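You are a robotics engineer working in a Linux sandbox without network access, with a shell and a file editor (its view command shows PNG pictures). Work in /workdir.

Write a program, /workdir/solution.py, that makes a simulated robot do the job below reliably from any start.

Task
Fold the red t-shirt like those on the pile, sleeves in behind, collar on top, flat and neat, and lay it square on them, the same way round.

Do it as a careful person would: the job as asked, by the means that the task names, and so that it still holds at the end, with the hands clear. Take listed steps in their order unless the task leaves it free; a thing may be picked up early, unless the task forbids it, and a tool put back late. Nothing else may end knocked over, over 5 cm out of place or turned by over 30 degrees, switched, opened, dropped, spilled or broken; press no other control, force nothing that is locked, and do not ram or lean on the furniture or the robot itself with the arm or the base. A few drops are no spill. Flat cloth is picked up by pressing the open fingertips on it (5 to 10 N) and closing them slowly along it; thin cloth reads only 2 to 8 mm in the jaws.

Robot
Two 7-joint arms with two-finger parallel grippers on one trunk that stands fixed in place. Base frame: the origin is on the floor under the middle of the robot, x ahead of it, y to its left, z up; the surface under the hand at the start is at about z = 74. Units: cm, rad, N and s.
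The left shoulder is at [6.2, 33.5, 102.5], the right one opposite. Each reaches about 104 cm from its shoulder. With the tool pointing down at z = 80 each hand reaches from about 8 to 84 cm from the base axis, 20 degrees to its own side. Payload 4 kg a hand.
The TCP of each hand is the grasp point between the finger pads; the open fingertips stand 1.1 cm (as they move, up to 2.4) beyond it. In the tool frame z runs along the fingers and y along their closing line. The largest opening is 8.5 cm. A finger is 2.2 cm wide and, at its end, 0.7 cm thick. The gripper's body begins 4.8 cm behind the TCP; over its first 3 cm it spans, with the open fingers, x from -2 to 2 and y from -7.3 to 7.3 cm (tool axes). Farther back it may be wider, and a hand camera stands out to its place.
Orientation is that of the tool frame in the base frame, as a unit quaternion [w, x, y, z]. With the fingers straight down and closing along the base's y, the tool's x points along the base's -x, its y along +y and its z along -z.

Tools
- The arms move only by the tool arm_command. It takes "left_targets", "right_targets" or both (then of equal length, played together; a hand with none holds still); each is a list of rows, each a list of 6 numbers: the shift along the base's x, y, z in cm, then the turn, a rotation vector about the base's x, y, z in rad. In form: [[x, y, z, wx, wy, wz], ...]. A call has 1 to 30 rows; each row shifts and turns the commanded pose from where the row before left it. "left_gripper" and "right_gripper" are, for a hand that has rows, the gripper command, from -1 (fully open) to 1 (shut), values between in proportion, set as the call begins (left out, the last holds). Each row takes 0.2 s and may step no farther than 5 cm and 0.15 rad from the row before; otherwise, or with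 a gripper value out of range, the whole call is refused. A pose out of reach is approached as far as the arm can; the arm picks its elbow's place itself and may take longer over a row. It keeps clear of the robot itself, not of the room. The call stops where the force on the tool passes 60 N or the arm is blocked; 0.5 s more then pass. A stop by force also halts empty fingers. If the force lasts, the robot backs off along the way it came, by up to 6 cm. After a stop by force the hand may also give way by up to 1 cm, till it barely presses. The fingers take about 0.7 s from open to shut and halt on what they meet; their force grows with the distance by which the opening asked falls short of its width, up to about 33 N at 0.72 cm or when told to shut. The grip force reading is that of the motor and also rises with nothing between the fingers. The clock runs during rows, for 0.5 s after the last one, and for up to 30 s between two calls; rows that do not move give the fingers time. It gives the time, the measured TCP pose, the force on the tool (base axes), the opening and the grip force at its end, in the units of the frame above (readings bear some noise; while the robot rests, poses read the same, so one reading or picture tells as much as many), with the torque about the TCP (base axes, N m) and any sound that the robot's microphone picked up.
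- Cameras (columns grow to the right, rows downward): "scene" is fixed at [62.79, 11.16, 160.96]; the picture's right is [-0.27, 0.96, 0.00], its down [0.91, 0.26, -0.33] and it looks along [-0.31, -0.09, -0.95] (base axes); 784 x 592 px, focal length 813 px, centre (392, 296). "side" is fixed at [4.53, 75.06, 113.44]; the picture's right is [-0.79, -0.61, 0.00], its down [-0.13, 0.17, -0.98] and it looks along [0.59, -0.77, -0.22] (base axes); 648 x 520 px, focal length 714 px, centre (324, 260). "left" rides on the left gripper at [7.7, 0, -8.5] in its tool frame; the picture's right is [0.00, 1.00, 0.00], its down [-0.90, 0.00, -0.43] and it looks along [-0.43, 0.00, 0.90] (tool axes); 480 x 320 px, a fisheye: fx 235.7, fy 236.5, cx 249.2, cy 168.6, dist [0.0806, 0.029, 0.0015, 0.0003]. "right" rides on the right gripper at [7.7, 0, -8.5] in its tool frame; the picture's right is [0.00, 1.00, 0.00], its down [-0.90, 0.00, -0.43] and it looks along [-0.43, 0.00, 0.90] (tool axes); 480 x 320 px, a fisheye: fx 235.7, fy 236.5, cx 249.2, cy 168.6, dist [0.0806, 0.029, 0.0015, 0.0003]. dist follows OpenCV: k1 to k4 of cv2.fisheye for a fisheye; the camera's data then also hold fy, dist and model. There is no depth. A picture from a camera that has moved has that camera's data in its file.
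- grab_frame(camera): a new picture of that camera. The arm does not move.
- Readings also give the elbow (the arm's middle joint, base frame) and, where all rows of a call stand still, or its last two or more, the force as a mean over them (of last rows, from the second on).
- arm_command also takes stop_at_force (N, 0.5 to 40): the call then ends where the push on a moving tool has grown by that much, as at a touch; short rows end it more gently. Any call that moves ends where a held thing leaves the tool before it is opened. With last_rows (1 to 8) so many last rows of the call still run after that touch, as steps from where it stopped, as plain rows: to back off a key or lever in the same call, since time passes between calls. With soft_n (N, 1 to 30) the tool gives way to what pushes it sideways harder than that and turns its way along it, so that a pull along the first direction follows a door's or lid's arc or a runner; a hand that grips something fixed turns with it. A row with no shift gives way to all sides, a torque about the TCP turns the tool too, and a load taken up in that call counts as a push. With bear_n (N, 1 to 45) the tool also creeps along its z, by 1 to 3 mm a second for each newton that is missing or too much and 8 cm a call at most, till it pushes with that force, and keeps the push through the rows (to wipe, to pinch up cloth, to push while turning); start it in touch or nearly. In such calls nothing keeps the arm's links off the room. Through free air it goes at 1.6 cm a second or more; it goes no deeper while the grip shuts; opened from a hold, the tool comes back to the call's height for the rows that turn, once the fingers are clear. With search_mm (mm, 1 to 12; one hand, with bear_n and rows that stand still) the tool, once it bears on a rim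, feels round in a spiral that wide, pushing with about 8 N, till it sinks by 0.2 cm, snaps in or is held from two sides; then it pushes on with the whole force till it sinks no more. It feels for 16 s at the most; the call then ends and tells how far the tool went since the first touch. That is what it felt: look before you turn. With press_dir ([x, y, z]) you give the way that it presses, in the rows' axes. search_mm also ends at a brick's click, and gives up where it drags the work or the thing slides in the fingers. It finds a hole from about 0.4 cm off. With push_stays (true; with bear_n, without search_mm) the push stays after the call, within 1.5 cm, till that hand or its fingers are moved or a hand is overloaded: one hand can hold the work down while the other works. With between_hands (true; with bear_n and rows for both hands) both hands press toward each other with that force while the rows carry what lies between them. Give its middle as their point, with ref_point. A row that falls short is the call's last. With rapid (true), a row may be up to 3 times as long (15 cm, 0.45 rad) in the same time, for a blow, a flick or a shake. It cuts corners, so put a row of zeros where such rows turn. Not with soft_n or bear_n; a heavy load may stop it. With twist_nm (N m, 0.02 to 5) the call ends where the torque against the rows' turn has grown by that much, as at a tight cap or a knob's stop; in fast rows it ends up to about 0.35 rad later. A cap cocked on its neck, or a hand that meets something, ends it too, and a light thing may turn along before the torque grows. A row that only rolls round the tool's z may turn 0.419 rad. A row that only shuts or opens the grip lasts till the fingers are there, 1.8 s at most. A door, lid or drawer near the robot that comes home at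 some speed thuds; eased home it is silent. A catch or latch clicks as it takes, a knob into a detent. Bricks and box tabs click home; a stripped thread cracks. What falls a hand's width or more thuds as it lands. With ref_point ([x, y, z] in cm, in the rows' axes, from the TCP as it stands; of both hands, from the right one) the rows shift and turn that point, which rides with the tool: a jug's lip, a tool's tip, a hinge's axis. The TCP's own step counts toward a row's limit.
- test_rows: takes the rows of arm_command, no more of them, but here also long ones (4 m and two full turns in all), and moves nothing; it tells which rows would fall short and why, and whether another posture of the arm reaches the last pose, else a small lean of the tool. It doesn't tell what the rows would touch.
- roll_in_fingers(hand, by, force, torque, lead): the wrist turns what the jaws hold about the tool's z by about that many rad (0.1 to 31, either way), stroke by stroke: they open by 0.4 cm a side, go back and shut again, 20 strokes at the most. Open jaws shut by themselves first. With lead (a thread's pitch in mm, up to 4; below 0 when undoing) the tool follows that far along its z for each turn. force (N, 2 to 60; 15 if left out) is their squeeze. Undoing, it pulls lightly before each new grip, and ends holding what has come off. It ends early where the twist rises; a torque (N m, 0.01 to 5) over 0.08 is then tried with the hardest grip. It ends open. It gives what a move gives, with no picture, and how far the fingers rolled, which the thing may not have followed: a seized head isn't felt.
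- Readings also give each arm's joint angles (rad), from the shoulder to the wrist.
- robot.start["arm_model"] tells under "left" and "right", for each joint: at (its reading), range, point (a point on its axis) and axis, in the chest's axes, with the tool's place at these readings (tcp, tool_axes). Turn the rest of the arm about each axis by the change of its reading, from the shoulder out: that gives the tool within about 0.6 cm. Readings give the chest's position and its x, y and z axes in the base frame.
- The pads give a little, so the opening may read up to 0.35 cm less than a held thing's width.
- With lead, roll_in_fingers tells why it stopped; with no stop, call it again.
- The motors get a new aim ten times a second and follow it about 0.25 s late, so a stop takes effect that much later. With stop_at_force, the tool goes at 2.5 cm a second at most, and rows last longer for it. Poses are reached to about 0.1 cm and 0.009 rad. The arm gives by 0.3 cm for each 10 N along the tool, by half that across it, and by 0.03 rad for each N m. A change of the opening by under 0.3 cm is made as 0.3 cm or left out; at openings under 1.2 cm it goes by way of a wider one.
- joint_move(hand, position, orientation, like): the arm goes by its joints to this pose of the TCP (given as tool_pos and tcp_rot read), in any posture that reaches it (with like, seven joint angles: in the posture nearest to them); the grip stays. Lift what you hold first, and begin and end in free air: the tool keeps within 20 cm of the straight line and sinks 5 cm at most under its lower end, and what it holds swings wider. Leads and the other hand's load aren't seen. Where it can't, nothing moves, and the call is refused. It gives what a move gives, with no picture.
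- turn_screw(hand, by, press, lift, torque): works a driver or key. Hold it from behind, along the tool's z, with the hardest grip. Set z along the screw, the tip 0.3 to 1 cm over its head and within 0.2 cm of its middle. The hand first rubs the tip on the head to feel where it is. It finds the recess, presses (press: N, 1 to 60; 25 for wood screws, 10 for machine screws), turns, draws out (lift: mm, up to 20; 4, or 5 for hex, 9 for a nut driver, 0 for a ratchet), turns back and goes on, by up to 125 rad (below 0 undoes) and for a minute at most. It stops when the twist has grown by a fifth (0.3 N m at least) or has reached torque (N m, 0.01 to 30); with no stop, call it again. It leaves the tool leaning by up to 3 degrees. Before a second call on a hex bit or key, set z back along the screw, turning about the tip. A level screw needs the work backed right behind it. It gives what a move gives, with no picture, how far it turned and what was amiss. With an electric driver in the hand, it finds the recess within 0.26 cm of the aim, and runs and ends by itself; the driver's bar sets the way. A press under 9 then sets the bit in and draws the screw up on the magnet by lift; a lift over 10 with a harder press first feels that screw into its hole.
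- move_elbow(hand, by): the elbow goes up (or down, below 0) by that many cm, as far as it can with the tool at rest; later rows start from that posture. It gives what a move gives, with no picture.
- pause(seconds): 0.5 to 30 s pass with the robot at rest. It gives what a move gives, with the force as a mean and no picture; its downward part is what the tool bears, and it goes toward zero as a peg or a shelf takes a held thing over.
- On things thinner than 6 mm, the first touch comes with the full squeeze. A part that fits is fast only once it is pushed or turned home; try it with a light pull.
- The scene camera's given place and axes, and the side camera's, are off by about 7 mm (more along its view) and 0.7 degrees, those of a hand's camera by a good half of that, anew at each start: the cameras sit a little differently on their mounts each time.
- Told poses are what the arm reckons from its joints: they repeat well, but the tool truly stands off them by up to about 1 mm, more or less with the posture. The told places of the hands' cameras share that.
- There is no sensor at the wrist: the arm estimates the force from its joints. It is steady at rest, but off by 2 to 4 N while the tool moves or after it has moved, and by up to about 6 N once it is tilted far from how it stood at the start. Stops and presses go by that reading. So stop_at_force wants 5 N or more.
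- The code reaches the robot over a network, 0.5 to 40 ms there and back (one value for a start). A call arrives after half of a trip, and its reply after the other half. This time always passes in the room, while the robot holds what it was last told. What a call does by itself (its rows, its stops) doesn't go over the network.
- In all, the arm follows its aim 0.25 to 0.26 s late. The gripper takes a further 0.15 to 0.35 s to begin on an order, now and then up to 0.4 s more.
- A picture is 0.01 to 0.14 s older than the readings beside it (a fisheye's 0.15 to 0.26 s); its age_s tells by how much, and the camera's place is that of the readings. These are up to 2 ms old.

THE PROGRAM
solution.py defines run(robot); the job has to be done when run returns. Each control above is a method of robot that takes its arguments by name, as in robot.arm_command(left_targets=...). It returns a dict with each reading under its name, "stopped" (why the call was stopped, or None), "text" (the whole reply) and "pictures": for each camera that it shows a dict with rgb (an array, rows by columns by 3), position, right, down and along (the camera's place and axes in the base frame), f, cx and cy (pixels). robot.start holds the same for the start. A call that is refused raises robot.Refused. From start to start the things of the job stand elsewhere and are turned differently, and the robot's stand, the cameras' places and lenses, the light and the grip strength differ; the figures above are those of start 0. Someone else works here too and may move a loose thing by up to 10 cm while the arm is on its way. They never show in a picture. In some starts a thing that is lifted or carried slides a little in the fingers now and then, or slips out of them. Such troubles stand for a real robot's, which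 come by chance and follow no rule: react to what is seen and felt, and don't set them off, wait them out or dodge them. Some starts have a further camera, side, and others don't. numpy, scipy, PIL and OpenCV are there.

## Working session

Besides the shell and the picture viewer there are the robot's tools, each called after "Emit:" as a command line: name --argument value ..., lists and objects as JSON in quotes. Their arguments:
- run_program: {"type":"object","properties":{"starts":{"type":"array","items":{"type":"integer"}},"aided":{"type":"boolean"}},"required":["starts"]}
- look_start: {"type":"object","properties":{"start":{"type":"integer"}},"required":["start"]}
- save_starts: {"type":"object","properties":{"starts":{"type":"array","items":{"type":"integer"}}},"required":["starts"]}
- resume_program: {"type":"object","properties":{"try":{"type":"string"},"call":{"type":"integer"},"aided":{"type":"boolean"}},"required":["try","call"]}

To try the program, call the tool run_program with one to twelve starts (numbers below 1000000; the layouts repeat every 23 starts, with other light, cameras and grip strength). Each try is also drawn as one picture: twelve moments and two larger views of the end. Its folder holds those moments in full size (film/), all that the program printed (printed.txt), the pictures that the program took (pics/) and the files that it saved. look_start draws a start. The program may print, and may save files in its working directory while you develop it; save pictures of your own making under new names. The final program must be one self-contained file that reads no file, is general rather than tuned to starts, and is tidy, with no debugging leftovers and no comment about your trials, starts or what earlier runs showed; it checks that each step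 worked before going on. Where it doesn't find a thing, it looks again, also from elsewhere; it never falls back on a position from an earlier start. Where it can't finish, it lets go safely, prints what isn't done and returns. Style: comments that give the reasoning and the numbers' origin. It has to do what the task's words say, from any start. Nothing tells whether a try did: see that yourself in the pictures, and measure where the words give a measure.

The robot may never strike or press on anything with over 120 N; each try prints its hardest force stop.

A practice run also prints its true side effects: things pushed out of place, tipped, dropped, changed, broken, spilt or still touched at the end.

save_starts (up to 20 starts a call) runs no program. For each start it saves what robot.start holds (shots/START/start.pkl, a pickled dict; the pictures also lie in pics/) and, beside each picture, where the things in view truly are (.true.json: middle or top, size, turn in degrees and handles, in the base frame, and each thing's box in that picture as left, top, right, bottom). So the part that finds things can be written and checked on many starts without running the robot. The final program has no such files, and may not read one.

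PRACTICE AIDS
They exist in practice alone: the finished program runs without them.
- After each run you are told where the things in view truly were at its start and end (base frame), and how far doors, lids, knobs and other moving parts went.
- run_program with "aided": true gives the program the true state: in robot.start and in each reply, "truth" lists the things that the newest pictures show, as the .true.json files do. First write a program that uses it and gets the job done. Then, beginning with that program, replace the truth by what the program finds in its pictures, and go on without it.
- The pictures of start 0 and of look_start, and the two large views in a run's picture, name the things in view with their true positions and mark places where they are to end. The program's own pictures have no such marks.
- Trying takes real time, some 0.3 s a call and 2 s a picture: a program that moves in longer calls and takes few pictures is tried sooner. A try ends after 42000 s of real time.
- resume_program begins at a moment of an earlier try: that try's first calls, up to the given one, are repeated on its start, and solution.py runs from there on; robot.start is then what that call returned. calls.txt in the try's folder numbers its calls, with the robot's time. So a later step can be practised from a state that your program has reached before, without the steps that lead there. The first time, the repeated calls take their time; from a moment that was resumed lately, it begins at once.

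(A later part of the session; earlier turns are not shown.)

View /workdir/w/s.png

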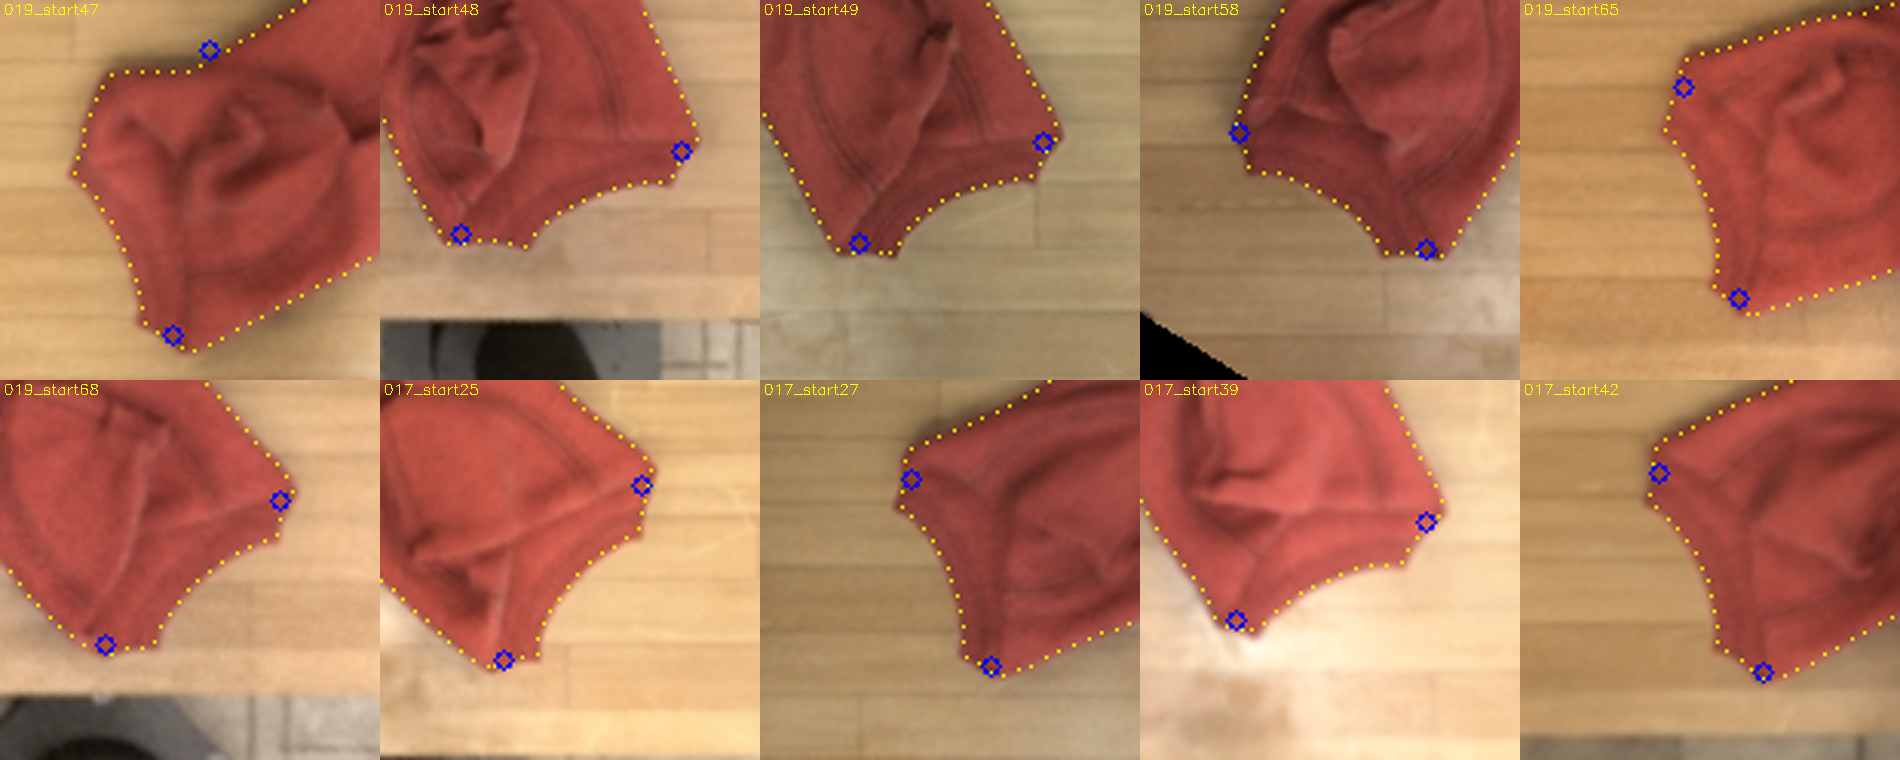

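```bash
cd /workdir; ls; ls w; wc -l w/a_motion.py w/b_vision.py w/c_job.py; cat w/a_motion.py
```

```text
pics
runs
shots
solution.py
start0
w
a_motion.py
b_vision.py
build.sh
c_job.py
cam.py
crop.py
e2.py
e3.py
lib0.py
m_scene0.png
m_scene1.png
mock.py
mock2.py
mock3.py
mont.py
o1.png
o1.py
old2_a_motion.py
old2_c_job.py
old3_a_motion.py
old3_b_vision.py
old3_c_job.py
old4_a_motion.py
old4_b_vision.py
old4_c_job.py
old5_a_motion.py
old5_b_vision.py
old5_c_job.py
old_c_job.py
p1.py
p2.py
p3.py
p4.py
ps.log
q1.py
q2.py
q3.py
red.py
s.png
s2.png
scenes
sheet.py
t1.py
t2.py
t3.py
t4.py
t5.py
t6.py
t7.py
t8.py
t9.py
v6.py
v6b.py
x_b4.py
x_b5.py
x_b6.py
x_b7.py
x_b8.py
x_cal.py
x_e1.py
x_e2.py
x_log.py
x_p1.py
x_res.py
x_survey.py
x_under.py
x_var.py
z1.png
z1.py
  275 w/a_motion.py
  287 w/b_vision.py
  799 w/c_job.py
 1361 total
"""Folds the red t-shirt and lays it on the pile.

The heap is drawn out and spread by its corners till the hem lies free. Hung by the hem, the shirt
is laid flat on its face. Both sides are folded onto its back and the shoulders onto the hem, and
both hands carry it to the pile. Lengths are in cm, angles in rad.
"""
from contextlib import suppress
from functools import cache

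import cv2
import numpy as np
from scipy.spatial.transform import Rotation

LEFT, RIGHT = "left", "right"
HANDS = (LEFT, RIGHT)
SIDE = {LEFT: 1, RIGHT: -1}
OTHER = {LEFT: RIGHT, RIGHT: LEFT}
UP = np.array([0.0, 0.0, 1.0])


class Mishap(Exception):
    """A step did not work as planned; the job starts again from a fresh look."""


class Missed(Mishap):
    """The cloth was not where the fingers went for it; the step can be tried again."""


def require(condition, otherwise):
    if not condition:
        raise Mishap(otherwise)


# ---------------------------------------------------------------- plane geometry

def unit(a):
    return np.stack([np.cos(a), np.sin(a)], -1)


def angle(v):
    v = np.asarray(v)
    return np.arctan2(v[..., 1], v[..., 0])


def wrap(a):
    return (a + np.pi) % (2 * np.pi) - np.pi


def length(v):
    return np.linalg.norm(v, axis=-1)


def placed(place, points):
    """Points (u ahead, v to the left) of the frame place = (x, y, turn), in the base frame."""
    place, points = np.asarray(place, float), np.asarray(points, float)
    ahead, left = unit(place[..., 2]), unit(place[..., 2] + np.pi / 2)
    return place[..., :2] + points[..., :1] * ahead + points[..., 1:] * left


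def seen_from(place, points):
    """The inverse of placed."""
    d = np.asarray(points, float) - place[:2]
    return np.stack([d @ unit(place[2]), d @ unit(place[2] + np.pi / 2)], -1)


def ahead_of(place, by):
    return place + np.r_[by * unit(place[2]), 0]


def lattice(us, vs):
    return np.stack(np.meshgrid(us, vs, indexing="ij"), -1)


def along_line(points, step):
    """Evenly spaced points along a polyline."""
    points = np.asarray(points, float)
    run = np.r_[0, np.cumsum(length(np.diff(points, axis=0)))]
    at = np.arange(0, run[-1], step)
    return np.stack([np.interp(at, run, column) for column in points.T], -1)


# ---------------------------------------------------------------- the arms
# A pose is (x, y, z, heading, lean x, lean y): the place of the shut fingertips, the compass
# direction of the camera's side of the hand, and how far the fingers point away from straight down.

SHOULDER = {hand: np.array([6.2, 33.4 * SIDE[hand], 102.5]) for hand in HANDS}
UPPER_ARM, FOREARM, HAND_LENGTH = 42.1, 31.45, 33.35    # from the joints of the arm model
FULL_STRETCH = 71.0                                     # shoulder to wrist; the elbow is straight at 73.5
TIP = 2.4                                               # shut fingertips beyond the TCP
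CAMERA = np.array([7.7, 0.0, -8.5 - TIP])               # from the fingertips, in tool axes
WIDE_OPEN = 8.5


def tool_axes(pose):
    c, s = unit(pose[3])
    straight_down = np.array([[c, s, 0], [s, -c, 0], [0, 0, -1.0]])
    return Rotation.from_rotvec([pose[5], -pose[4], 0]).as_matrix() @ straight_down


def bearing(hand, point):
    return angle(np.asarray(point)[..., :2] - SHOULDER[hand][:2])


def raised(pose, by):
    return pose + np.array([0, 0, by, 0, 0, 0])


def nearer_hand(point):
    return min(HANDS, key=lambda hand: length(point - SHOULDER[hand][:2]))


def wrist(point, lean):
    tilt = length(lean)[..., None]
    return point - HAND_LENGTH * np.concatenate([lean * np.sinc(tilt / np.pi), -np.cos(tilt)], -1)


def stretch(hand, point, lean):
    return length(wrist(point, lean) - SHOULDER[hand])


def cramp(hand, point, lean):
    """How far the wrist is too near. The elbow shuts at 30 cm, and an upright upper arm makes
    the shoulder spin round: the wrist keeps 7.5 cm more than a forearm from that elbow."""
    arm = wrist(point, lean) - SHOULDER[hand]
    return np.maximum(np.maximum(33 - length(arm), FOREARM + 7.5 - length(arm - UPPER_ARM * UP)), 0)


def in_air(hand, xy, z, heading, lean=(0.0, 0.0)):
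    """The pose at a point with the given lean, changed along the arm as little as reach allows."""
    point, extra = np.r_[xy, z], np.arange(-0.9, 1.8, 0.01)
    # At the very end of its reach the hand has to point along the arm.
    leans = np.clip(2 - extra / 0.6, 0, 1)[:, None] * lean + extra[:, None] * unit(bearing(hand, xy))
    need = stretch(hand, point, leans)
    beyond = np.maximum(need - max(69.0, need.min() + 0.6), 0) + cramp(hand, point, leans)
    return np.r_[point, heading, leans[np.argmin(beyond + np.abs(extra))]]


def facing_out(hand, xy, heading, later=0.0):
    """Of the two headings along a line, the one that points away from the shoulder halfway
    through a later turn of the wrist."""
    out = bearing(hand, xy) - later / 2
    return out + (heading - out + np.pi / 2) % np.pi - np.pi / 2


def on_cloth(hand, xy, z, heading, opening, lean=np.zeros(2)):
    """The pose that sets the open fingers down at height z, or None if out of reach.

    To reach farther the hand adds to the given lean only square to its closing line, which keeps
    both tips at their heights; where that is not enough, its heading gives way toward the arm's.
    """
    pitch, roll = lean @ unit(heading), lean @ unit(heading + np.pi / 2)
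    short = np.interp(opening, [0, 2, 4, 6, 8.5], [0, 0.05, 0.23, 0.55, 1.3])    # open fingers are shorter
    z += (opening / 2 + 0.35) * abs(np.sin(roll)) - short
    off = heading - bearing(hand, xy)
    way = 1 if abs(off) < np.pi / 2 else -1
    for share, most in ((0, 0.6), (0.25, 0.6), (0.5, 0.6), (0.75, 0.7), (1, 1.1)):
        turned = heading - share * ((off + np.pi / 2) % np.pi - np.pi / 2)
        # Leaning back by over 0.6 rad would bring the camera down on the table.
        for tilt in way * np.arange(way * pitch, most if way > 0 else 0.6, 0.02):
            # A leaning finger, 2.2 cm wide, stands on one corner.
            point = np.r_[xy + 0.5 * np.clip(4 * tilt, -1, 1) * unit(turned), z + 1.1 * abs(np.sin(tilt))]
            lean = tilt * unit(turned) + roll * unit(turned + np.pi / 2)
            if max(stretch(hand, point + dz * UP, lean) for dz in (0, 2.5)) < FULL_STRETCH:
                return np.r_[point, turned, lean]
    return None


class Arms:
    """Moves the hands through poses and keeps track of where they were sent."""

    def __init__(self, robot):
        self.robot, self.reading = robot, robot.start
        self.aim = {hand: self.unwound(hand) for hand in HANDS}
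        self.mount = {hand: np.zeros(6) for hand in HANDS}

    def call(self, control, **arguments):
        try:
            self.reading = control(**arguments)
        except self.robot.Refused as refusal:
            raise Mishap("a move was refused: %s" % refusal) from None

    def unwound(self, hand):
        """The measured pose; the last joint tells which way round its heading is wound."""
        wound = -SIDE[hand] * self.reading[hand + "_joint angles"][6]
        return self.measured(hand, bearing(hand, self.reading[hand + "_tool_pos"]) + wound)

    def untangle(self):
        """An arm whose shoulder is turned round backward soon meets its limits: turn it forward."""
        for hand in HANDS:
            if abs(self.reading[hand + "_joint angles"][0]) > 1.5:
                pose = np.r_[SHOULDER[hand] + (40, 0, 4), 0, 0, 0]
                turn = np.roll(Rotation.from_matrix(tool_axes(pose)).as_quat(), 1)
                self.call(self.robot.joint_move, hand=hand, position=(pose[:3] + TIP * UP).tolist(),
                          orientation=turn.tolist(), like=[0, 0.35, 0, 1.45, 0, 1.4, 0])
                self.aim[hand] = self.unwound(hand)

    def raise_elbows(self):
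        """Over many moves an elbow drifts sideways, toward the other arm or a wall: bring it back up."""
        for hand in HANDS:
            pose = self.aim[hand]
            square = unit(bearing(hand, wrist(pose[:3], pose[4:])) + np.pi / 2)
            if abs((self.reading[hand + "_elbow"] - SHOULDER[hand])[:2] @ square) > 12:
                self.call(self.robot.move_elbow, hand=hand, by=30)

    def measured(self, hand, heading):
        axes = Rotation.from_quat(np.roll(self.reading[hand + "_tcp_rot"], -1)).as_matrix()
        fingers = axes[:, 2]
        lean = unit(angle(fingers)) * np.arccos(np.clip(-fingers[2], -1, 1))
        upright = Rotation.from_rotvec([-lean[1], lean[0], 0]).apply(axes[:, 0])
        tip = self.reading[hand + "_tool_pos"] + TIP * fingers
        return np.r_[tip, heading + wrap(angle(upright) - heading), lean]

    def opening(self, hand):
        return self.reading[hand + "_gripper_width"]

    def holds(self, hand):
        """Shut fingers read 0 when empty, and from 0.07 to 1 with cloth between them."""
        return 0.03 < self.opening(hand) < 1.8

    def holds_firmly(self, hand):
        """Fingers that stall on under 2 mm of cloth before their force has built up lose it."""
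        return self.holds(hand) and (self.opening(hand) > 0.2 or self.reading[hand + "_gripper_force"] > 8)

    @staticmethod
    def rows(start, end, count):
        poses = np.linspace(start, end, count + 1)
        axes = np.array([tool_axes(pose) for pose in poses])
        shifts = np.diff(poses[:, :3] - TIP * axes[:, :, 2], axis=0)
        turns = Rotation.from_matrix(axes[1:] @ axes[:-1].transpose(0, 2, 1)).as_rotvec()
        return np.hstack([shifts, turns])

    def move(self, paths, opening=None, **options):
        """Takes each hand through its list of poses, all in step; opening is set at the start."""
        rows, sent = {hand: [] for hand in paths}, {hand: [self.aim[hand]] for hand in paths}
        for poses in zip(*paths.values()):
            count = 1
            while True:
                leg = {h: self.rows(sent[h][-1], pose, count) for h, pose in zip(paths, poses)}
                every = np.vstack(list(leg.values()))
                excess = max(length(every[:, :3]).max() / 4.95, length(every[:, 3:]).max() / 0.148)
                if excess <= 1:
                    break
                count = max(count + 1, int(count * excess))
            for hand, pose in zip(paths, poses):
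                rows[hand] += leg[hand].tolist()
                sent[hand] += list(np.linspace(sent[hand][-1], pose, count + 1)[1:])
        total = len(sent[hand]) - 1
        if opening is not None:
            options.update({hand + "_gripper": 1 - 2 * opening / WIDE_OPEN for hand in paths})
        for first in range(0, total, 30):
            last = min(first + 30, total)
            targets = {hand + "_targets": rows[hand][first:last] for hand in paths}
            self.call(self.robot.arm_command, **targets, **options)
            trouble = self.reading["stopped"] or ("out of reach" in self.reading["text"] and "out of reach")
            for hand in paths:
                goal = sent[hand][last]
                reached = self.measured(hand, (sent[hand][first][3] + goal[3]) / 2)
                if length(reached[:3] - goal[:3]) > 2:
                    trouble = trouble or "the %s hand fell short" % hand
            for hand in paths:
                passed = np.array(sent[hand][first:last + 1])
                nearest = passed[np.argmin(length(passed[:, :3] - self.reading[hand + "_tool_pos"]))]
                self.aim[hand] = self.measured(hand, nearest[3]) if trouble else passed[-1]
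            require(not trouble, trouble)

    def picture(self, hand):
        """A picture by this hand's camera, with balls that cover the other arm."""
        shot = dict(self.robot.grab_frame(camera=hand)["pictures"][hand], hand=hand)
        pose = self.aim[OTHER[hand]]
        axes = tool_axes(pose)
        limb = [pose[:3] - 4 * axes[:, 2], pose[:3] - HAND_LENGTH * axes[:, 2],
                self.reading[OTHER[hand] + "_elbow"], SHOULDER[OTHER[hand]]]
        shot["balls"] = [(point, 7.5) for point in along_line(limb, 7)] + [(pose[:3] + axes @ CAMERA, 5)]
        return remounted(shot, self.mount[hand])
```

```bash
cd /workdir; sed -n 1,420p w/c_job.py
```

```text
# ---------------------------------------------------------------- planning
# A cost tells, for each of many places of the shirt, how awkward a step is: 0 is easy, 10 is hard.
# The shirt's place is its middle, directed from the collar to the hem.

TABLE_Z = 74.0          # as the task gives it; good enough for planning, and felt before any pinch
HALF = SHIRT_LENGTH / 2
CUFF_SLANT = 0.3        # the sleeves' ends face this far from square, toward the hem
# The hem's corner is best pinched by its side edge. A slanting pinch reaches farther, but the hand
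# has to turn by twice the slant in the fold, which twists the corner: {slant: cost}.
HEM_SLANTS = {0: 0, 0.4: 2, 0.8: 6}
# The shirt is taken by its sides three times, and drawn that way: {distance: cost} for each time.
# A sleeve is tucked under by up to 5 cm, and unrolls as the shirt moves off it by twice that.
DRAWS = ({0: 20, 8: 1.5, 11: 0, 14: 0.3, 17: 0.6, 20: 0.9},
         {0: 20, 8: 1.5, 11: 0, 14: 0.3, 17: 0.6, 20: 0.9},
         {0: 0, 3: 1, 6: 1.3, 9: 1.6, 12: 1.9})


def posture(hand, xy, height=0.0, inward=None, roll=0.0):
    """The cost of having the fingertips at the points xy, and points along the arm there.
    A hand that pinches along the direction `inward` may lean for reach only square to it."""
    tip, tilts = np.c_[xy, np.full(len(xy), TABLE_Z + height + 2.5)], np.arange(0, 1.35, 0.05)
    way = bearing(hand, xy) if inward is None else facing_out(hand, xy, inward + np.pi / 2)
    leans = tilts[:, None, None] * unit(way) + (0 if inward is None else roll * unit(inward))
    best = np.argmin(np.maximum(stretch(hand, tip, leans), FULL_STRETCH), 0)
    joint = wrist(tip, leans[best, np.arange(len(xy))])
    reach = length(joint - SHOULDER[hand])
    # The arm keeps its elbow up, in the upright plane through shoulder and wrist.
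    arm = (joint - SHOULDER[hand]) / reach[:, None]
    above = UP - arm * arm[:, 2:]
    bend = np.arccos(np.minimum((reach ** 2 + UPPER_ARM ** 2 - FOREARM ** 2) / (2 * reach * UPPER_ARM), 1))[:, None]
    elbow = SHOULDER[hand] + UPPER_ARM * (np.cos(bend) * arm + np.sin(bend) * above / length(above)[:, None])
    limb = np.concatenate([np.linspace(tip, joint, 5)[1:], np.linspace(joint, elbow, 5)[1:]])
    # Pinches are sure up to a lean of 0.3 rad; held cloth minds a lean less.
    cost = (np.maximum(tilts[best] - (0.6 if height else 0.3), 0) / 0.25) ** 2
    return cost + 3 * np.maximum(reach - FULL_STRETCH, 0) ** 2 + (np.maximum(34 - reach, 0) / 4) ** 2, limb


def strain(postures):
    """The cost of {hand: posture}. The arms are up to 15 cm thick, and must not cross."""
    (left_cost, left), (right_cost, right) = postures[LEFT], postures[RIGHT]
    gap = length(left[:, None] - right).min((0, 1))
    crossed = np.all([bearing(hand, right[3]) > bearing(hand, left[3]) for hand in HANDS], 0)
    return left_cost + right_cost + (np.maximum(15 - gap, 0) / 1.5) ** 2 + 100 * crossed


def strain_at(points):
    """The cost of pinching at {hand: point}."""
    return strain({hand: posture(hand, point[None]) for hand, point in points.items()})[0]


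def shared_out(points):
    """Gives one of two points to each hand."""
    return min((dict(zip(HANDS, order)) for order in (points, points[::-1])), key=strain_at)


def side_by_side(places, u, v, height=0.0, inward=None, roll=0.0):
    """The cost of the hands at (u, v) and (u, -v); `inward` is the left one's, from the axis."""
    return strain({hand: posture(hand, placed(places, (u, side * v)), height,
                                 None if inward is None else places[:, 2] + side * inward, roll)
                   for hand, side in SIDE.items()})


def least(costs):
    return np.min(list(costs.values()), 0)


def cheapest(costs):
    return min(costs, key=lambda choice: costs[choice][0])


def mirrored(half):
    return half + [(u, -v) for u, v in half[::-1]]


class Planner:
    """Chooses where on the table to work."""

    def __init__(self, table, pile):
        self.table, self.pile = table, pile

    def crowding(self, places, points, overhang=0):
        """The cost of having cloth at these points: it should lie 4 cm from the pile and the
        table's edge, and 11 cm (a hand with its camera) from the edges where walls may stand."""
        facing_robot = np.argmin(np.cos(self.table.place[2] + np.arange(4) * np.pi / 2))
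        cost = 0
        for point in points:
            spot = placed(places, point)
            own = seen_from(self.table.place, spot)
            edges = np.hstack([(self.table.long / 2, self.table.wide / 2) - sign * own for sign in (1, -1)])
            edges[:, facing_robot] += overhang
            room = np.minimum(edges.min(1), self.pile.distance(spot) - 1)
            cost = cost + (np.maximum(4 - room, 0) / 2.5) ** 2 + 2 * np.maximum(-room, 0) ** 2
            cost = cost + (np.maximum(11 - np.delete(edges, facing_robot, 1).min(1), 0) / 3) ** 2
        return cost

    def best_place(self, cloth, *steps):
        """The cheapest place for the outline `cloth`; each step is a function that gives costs."""
        grid = np.meshgrid(np.arange(34, 86, 2.0), np.arange(-60, 61, 2.0), np.arange(-1.4, 1.41, 0.1))
        places, outline = np.stack(grid, -1).reshape(-1, 3), along_line(cloth + cloth[:1], 7)
        cost = 0.3 * np.abs(places[:, 2]) + self.crowding(places, np.vstack([outline, outline[::3] / 2, [(0, 0)]]))
        for step in steps:
            hopeful = cost < cost.min() + 25
            places = places[hopeful]
            cost = cost[hopeful] + step(places)
        return places[np.argmin(cost)]

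    def fold_costs(self, places, taken):
        """The cost of all that is left to do, for each way of taking the next side: (side, draw,
        hand at the cuff, slant at the hem). `taken` lists the sides taken so far."""

        @cache
        def at(hand, u, v, height=0, inward=None):
            return posture(hand, placed(places, (u, v)), height, None if inward is None else places[:, 2] + inward)

        @cache
        def pinching(hand, side, axis, slant):
            cuff = at(hand, -7, axis + side * 21, 0, -side * (np.pi / 2 + CUFF_SLANT))
            hem = at(OTHER[hand], 19.1 + 1.3 * slant, axis + side * (14.7 - 1.3 * slant), 0, -side * (np.pi / 2 + slant))
            return strain({hand: cuff, OTHER[hand]: hem})

        @cache
        def holding(hand, cuff, hem):
            return strain({hand: at(hand, -7, cuff, 2), OTHER[hand]: at(OTHER[hand], 19.5, hem, 2)})

        @cache
        def room(side, axis, overhang):
            return self.crowding(places, [(u, axis + side * v) for u, v in ((HALF, 17), (8, 15), (-7, 20), (-16, 14))], overhang)

        def ways(count, side, axis):
            costs = {}
            for draw, price in DRAWS[count].items():
                drawn = axis + side * draw
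                later = price + room(side, drawn, 0 if count else 7) + rest(count + 1, -side, drawn)
                for hand in HANDS:
                    moves = holding(hand, drawn + side * 21, drawn + side * 14.7)
                    if count:
                        moves = moves + holding(hand, drawn - side * 2, drawn + side * 5.5)
                    for slant, twist in HEM_SLANTS.items():
                        now = pinching(hand, side, axis, slant) + twist * (1 if count else 0.1) + moves
                        costs[side, draw, hand, slant] = later + (now if count or draw else 0)
            return costs

        @cache
        def rest(count, side, axis):
            if count < len(DRAWS):
                return least(ways(count, side, axis))
            return self.packet_costs(np.c_[placed(places, (0, axis)), places[:, 2]])

        return ways(len(taken), -taken[-1], 0) if taken else {**ways(0, 1, 0), **ways(0, -1, 0)}

    def packet_costs(self, places):
        """The cost of folding in half and lifting. The fingers go as far as 8 cm beyond the hem."""
        near = np.min([self.pile.distance(placed(places, (HALF + 8, v))) for v in (-9, 0, 9)], 0)
        return (side_by_side(places, -19, 7.5, 0, 0) + side_by_side(places, 23, 7.5, 2) + 3 * np.maximum(2 - near, 0) ** 2
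                + side_by_side(places, 18.5, 8, 0, -np.pi / 2, SIDE_ROLL) + self.crowding(places, mirrored([(HALF + 4, 10)])))


# ---------------------------------------------------------------- the job

PINCH_OPENING = 3.2     # gathers a ridge 1.5 cm high, which is enough to carry the shirt
LINE = -0.1
HEM_SLACK = 1.4
CUFF_SLACK = 0.5
CUFF_ARC = 0.7
CUFF_AT = -9.6
WIPE = 2.5
SIDE_WIPE = 3.5
CREASE = 1.8
HALF_OPENING = 3.8
HALF_LEVEL = -0.2
HALF_ROLL = 0.05
FARTHEST = 100.5
HALF_ARC = 6.8
SIDE_ROLL = 0.28
SIDE_OPENING = 4.0
SCOOP = 0.4
PITCH = 0.2


class Job:
    def __init__(self, robot):
        self.arms = Arms(robot)
        self.table_z = TABLE_Z
        self.table = self.pile = self.pile_top = self.pile_tint = None
        self.shirt = None       # its outline, as last seen
        self.place = None       # where it lies or is to be laid
        self.taken = []         # the sides that it has been taken by, in their order
        self.packet = None      # its box, once it is folded in half

    @property
    def folded(self):
        return self.taken[1:]

    @property
    def planner(self):
        return Planner(self.table, self.pile)

    # ------------------------------------------------------------ looking

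    def parked(self, hand):
        return in_air(hand, SHOULDER[hand][:2] + (43, 12 * SIDE[hand]), self.table_z + 22, 0)

    def eye(self, hand, xy, height, target, heading):
        """The pose at xy, or as near as the arm easily gets, whose camera shows the target."""
        pose = np.r_[xy, self.table_z + height, heading, 0, 0]
        for _ in range(80):
            ray = np.r_[target, self.table_z] - pose[:3] - tool_axes(pose) @ CAMERA
            # The middle of what the fingers leave free lies 0.12 rad behind their own direction.
            pose[4:] = unit(angle(ray)) * np.arctan2(length(ray[:2]), -ray[2]) + 0.12 * unit(heading)
            if cramp(hand, pose[:3], pose[4:]) > 0:
                pose[0] += 0.5
            elif stretch(hand, pose[:3], pose[4:]) > 70:
                pose[:2] -= 0.5 * unit(bearing(hand, pose))
        return pose

    def pictures(self, poses, hands=HANDS):
        """Goes to the poses and takes pictures; the last row lets the arms come to rest."""
        self.arms.move({hand: [pose, pose] for hand, pose in poses.items()})
        return [self.arms.picture(hand) for hand in hands]

    def from_above(self, target, height, aheads, turns=(0,)):
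        """Pictures by the nearer hand, centred so far ahead of the target, at headings so far from its arm's."""
        self.rise()
        hand, shots = nearer_hand(target), []
        for heading in bearing(hand, target) + np.array(turns):
            for ahead in aheads:
                centre = target + ahead * unit(heading)
                eye = self.eye(hand, centre - (CAMERA[0] + 0.3 * ahead) * unit(heading), height, centre, heading)
                shots += self.pictures({hand: eye, OTHER[hand]: self.parked(OTHER[hand])}, [hand])
        return shots

    def rise(self):
        """Lifts the empty hands clear of everything on the table."""
        aims = self.arms.aim
        low = [hand for hand in HANDS if aims[hand][2] < self.table_z + 12]
        if low:
            self.arms.move({h: [in_air(h, aims[h][:2], self.table_z + 14, aims[h][3], aims[h][4:])] for h in low})
        self.arms.untangle()
        self.arms.raise_elbows()

    def survey(self):
        """Looks over all that is in reach, more widely if need be. Returns the pile's rough place."""
        self.rise()
        shots, spots = [], {hand: np.array([38.0, 20 * SIDE[hand]]) for hand in HANDS}
        for spread in (0.0, 0.7, -0.5):
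            for far in (-8, 22, 62):
                shots += self.pictures({h: self.eye(h, xy, 38, xy + far * unit(spread * SIDE[h]), spread * SIDE[h])
                                        for h, xy in spots.items()})
            view = TopView(shots, (55, 0), 100, self.table_z, 0.5)
            shirt = view.red()
            if shirt is not None:
                self.table, pile = find_table_and_pile(view, shirt)
                if pile is not None:
                    self.shirt = shirt
                    return pile.middle
        raise Mishap("no red shirt or no pile in sight")

    def bare(self, points, pile):
        """How far the points lie from all that is not bare table."""
        return np.min([-self.table.distance(points), -self.shirt.depth(points), length(points - pile) - 16], 0)

    def feel_height(self, xy, start):
        """Touches what lies at xy, coming down from height start, and returns its height."""
        hand = nearer_hand(xy)
        low = on_cloth(hand, xy, self.table_z, bearing(hand, xy), 0)
        require(low is not None, "the pile is out of reach")
        over = in_air(hand, low[:2], start + 4, low[3])
        low[4:] = over[4:]
        self.arms.move({hand: [over, raised(over, -4)], OTHER[hand]: [self.parked(OTHER[hand])] * 2}, opening=0)
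        for _ in range(5):
            try:
                self.arms.move({hand: [raised(low, -2)]}, stop_at_force=7)
                break
            except Mishap:
                # The force reading is noisy. After a true touch the hand can't go 4 mm deeper.
                touch = self.arms.aim[hand]
                self.arms.move({hand: [raised(touch, -0.4)]})
                if self.arms.measured(hand, touch[3])[2] > touch[2] - 0.2:
                    self.arms.move({hand: [raised(touch, 3), in_air(hand, touch[:2], self.table_z + 18, touch[3])]},
                                   opening=PINCH_OPENING)
                    return touch[2] - 1.1 * np.sin(length(touch[4:]))
        raise Mishap("felt nothing where the pictures show a surface")

    def calibrate(self, pile):
        """Finds how the hand cameras sit on their mounts, from pictures at three headings."""
        shots = []
        for heading, x in ((1.4, 54), (0, 46), (0, 68), (-1.4, 54)):
            shots += self.pictures({h: self.eye(h, (50, 20 * side), 32, (x, 14 * side), heading * side)
                                    for h, side in SIDE.items()})
        xy = lattice(np.arange(28, 90, 0.25), np.arange(-55, 55, 0.25))
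        points = np.dstack([xy, np.full(xy.shape[:2], self.table_z)])
        for hand, error in mount_errors(shots, points, self.bare(xy, pile) > 4, 0.25).items():
            self.arms.mount[hand] += error

    def like_pile(self, rgb):
        return np.clip(1.5 - length(chroma(rgb) - self.pile_tint) / 0.28, 0, 1)

    def look_at_pile(self, near):
        """Finds the pile's top shirt. Pictures from opposite sides cancel what error the camera still has."""
        for height in (29, 40):
            # The shirt's outline lies about 1 cm under its top.
            view = TopView(self.from_above(near, height, (-4, 4), (1.4, -1.4)), near, 30, self.pile_top - 1)
            if self.pile is None:
                middle = length(view.xy - near) < 4
                self.pile_tint = np.median(np.vstack([chroma(rgb)[middle & (w > 0)] for rgb, w in view.layers]), 0)
            shape = view.shape(view.merged(self.like_pile) > 0.5, thinnest=0.6)
            if shape is not None and shape.whole():
                self.pile = Folded(shape)
                return
            near = near if shape is None else shape.middle
        raise Mishap("the pile is not in full view")

    def look_at_shirt(self, near, level=0.4, spread=11):
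        """Looks till the shirt's whole outline, `level` over the table, is seen. From 38 cm up,
        a picture spans 42 cm; `spread` is how far the pictures lie to either side of the middle."""
        for _ in range(3):
            shots = self.from_above(near, 38, sorted({-spread, spread}))
            shirt = TopView(shots, near, 42, self.table_z + level).red()
            if shirt is not None and shirt.whole():
                self.shirt = shirt
                return shirt
            if shirt is None:
                self.survey()
            near, spread = (shirt or self.shirt).middle, spread + 5
        raise Mishap("the shirt is not in full view")

    def get_bearings(self):
        near = self.survey()
        spots = lattice(np.arange(30, 70, 2), np.arange(-50, 50, 2)).reshape(-1, 2)
        reach = np.min([length(spots - SHOULDER[hand][:2]) for hand in HANDS], 0)
        spot = spots[np.argmax(np.minimum(self.bare(spots, near), 12) - np.abs(reach - 50) / 10)]
        self.table_z = self.feel_height(spot, self.table_z + 4)
        self.pile_top = self.feel_height(near, self.table_z + 12)
        require(self.pile_top > self.table_z + 1, "the pile is not where it was seen")
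        self.calibrate(near)
        self.look_at_pile(near)

    # ------------------------------------------------------------ handling cloth

    def check_unmoved(self, hand, point):
        """A last look from close by: the cloth round the point must lie as the shirt was seen."""
        view = TopView([self.arms.picture(hand)], point, 6, self.shirt.view.z)
        seen = (view.weight > 0) & (length(view.xy - point) < 5.5)
        depth = self.shirt.depth(view.xy)
        wrong = np.where(view.merged(redness) > 0.5, depth < -1.5, depth > 1.5)
        if wrong[seen].sum() > 0.15 * seen.sum():
            raise Missed("the shirt has been moved")

    def pinch(self, grips, opening=PINCH_OPENING, roll=0.0, apart=0.0, scoop=0.0, level=0.0, later=None):
        """Pinches the cloth at {hand: (point, direction of the closing line)}, `level` over the table.

        At an edge that direction points inward, and `roll` brings the outer finger down to the
        table while the inner one stands on the cloth. With scoop = 1 only the outer one travels.
        `apart` leans the hands away from each other, and `later` is {hand: the turn that follows}.
        """
        poses, shifts, middle = {}, {}, np.mean([xy for xy, _ in grips.values()], 0)
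        for hand, (xy, inward) in grips.items():
            lean = roll * unit(inward) + apart * unit(angle(middle - xy))
            heading = facing_out(hand, xy, inward + np.pi / 2, later[hand] if later else 0)
            poses[hand] = on_cloth(hand, xy, self.table_z + level, heading, opening, lean)
            shifts[hand] = opening / 2 * np.r_[scoop * unit(inward), -0.5 * np.sin(roll), 0, 0, 0]
            require(poses[hand] is not None, "the cloth is out of reach")
            require(level > 1 or self.pile.distance(xy) > 2.5, "the cloth lies too near the pile")
        self.arms.move({h: [in_air(h, pose[:2], pose[2] + 10, pose[3], pose[4:])] for h, pose in poses.items()},
                       opening=opening)
        self.arms.raise_elbows()
        for hand, (xy, _) in grips.items():
            self.check_unmoved(hand, xy)
        # At table height the tips press 5 to 10 N through the cloth; each mm deeper adds 3 N.
        for deeper in (0.0, 0.2, 0.4):
            self.arms.move({h: [raised(pose, up) for up in (2.5, 0.6, -deeper)] for h, pose in poses.items()})
            shares = (0.4, 0.8, 1, 1, 1) if scoop else (0,)
            self.arms.move({h: [self.arms.aim[h] + share * shifts[h] for share in shares] for h in poses}, opening=0)
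            poses = {h: pose for h, pose in poses.items() if not self.arms.holds_firmly(h)}
            if not poses:
                return
            self.arms.move({h: [raised(pose, 2.5)] for h, pose in poses.items()}, opening=opening + 0.8)
        raise Missed("the fingers got no cloth")

    def tip_grip(self, tip, by=2.0):
        """A pinch whose ridge points at a tip of the shirt."""
        point, inward = self.shirt.inside_of(tip, by)
        return point, inward + np.pi / 2

    def edge_grip(self, start, outward, inset=0.5):
        """A pinch of the edge that a ray from start meets: of the fingers' 3.2 cm, 1.1 lie beside it."""
        return self.shirt.edge(start, unit(outward)) - inset * unit(outward), outward + np.pi

    def lead(self, paths):
        """Moves hands that hold cloth. A leaning hand ends higher: its lower finger must not scrape."""
        self.arms.move({h: path[:-1] + [raised(path[-1], 1.2 * np.sin(length(path[-1][4:])))] for h, path in paths.items()})
        for hand in paths:
            require(self.arms.holds(hand), "the %s hand lost the cloth" % hand)

    def course(self, stations, leans=None):
        """The paths of both hands through stations (frame, span, height over the table). They
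        stand side by side in each frame and turn with it, so the cloth is not twisted.
        `leans` is {hand: its lean, in the frame's axes}."""
        aims, paths = self.arms.aim, {hand: [] for hand in HANDS}
        start = here = np.r_[self.between(), length(aims[LEFT][:2] - aims[RIGHT][:2]), aims[LEFT][2], aims[RIGHT][2]]
        for frame, span, height in stations:
            there = np.r_[frame[:2], here[2] + wrap(frame[2] - here[2]), span, [self.table_z + height] * 2]
            change = there - here
            far = np.hypot(length(change[:2]) + abs(change[2]) * span / 2, np.abs(change[4:]).max())
            for state in np.linspace(here, there, int(far / 4.3) + 2)[1:]:
                for hand, z in zip(HANDS, state[4:]):
                    outward = SIDE[hand] * unit(state[2] + np.pi / 2)
                    lean = placed((0, 0, state[2]), leans[hand] if leans else (0, 0))
                    paths[hand].append(in_air(hand, state[:2] + state[3] / 2 * outward, z, aims[hand][3] + state[2] - start[2], lean))
            here = there
        return paths

    def between(self):
        """The frame midway between the hands, with the left hand to its left."""
        left, right = (self.arms.aim[hand][:2] for hand in HANDS)
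        return np.r_[(left + right) / 2, angle(left - right) - np.pi / 2]

    def span(self):
```

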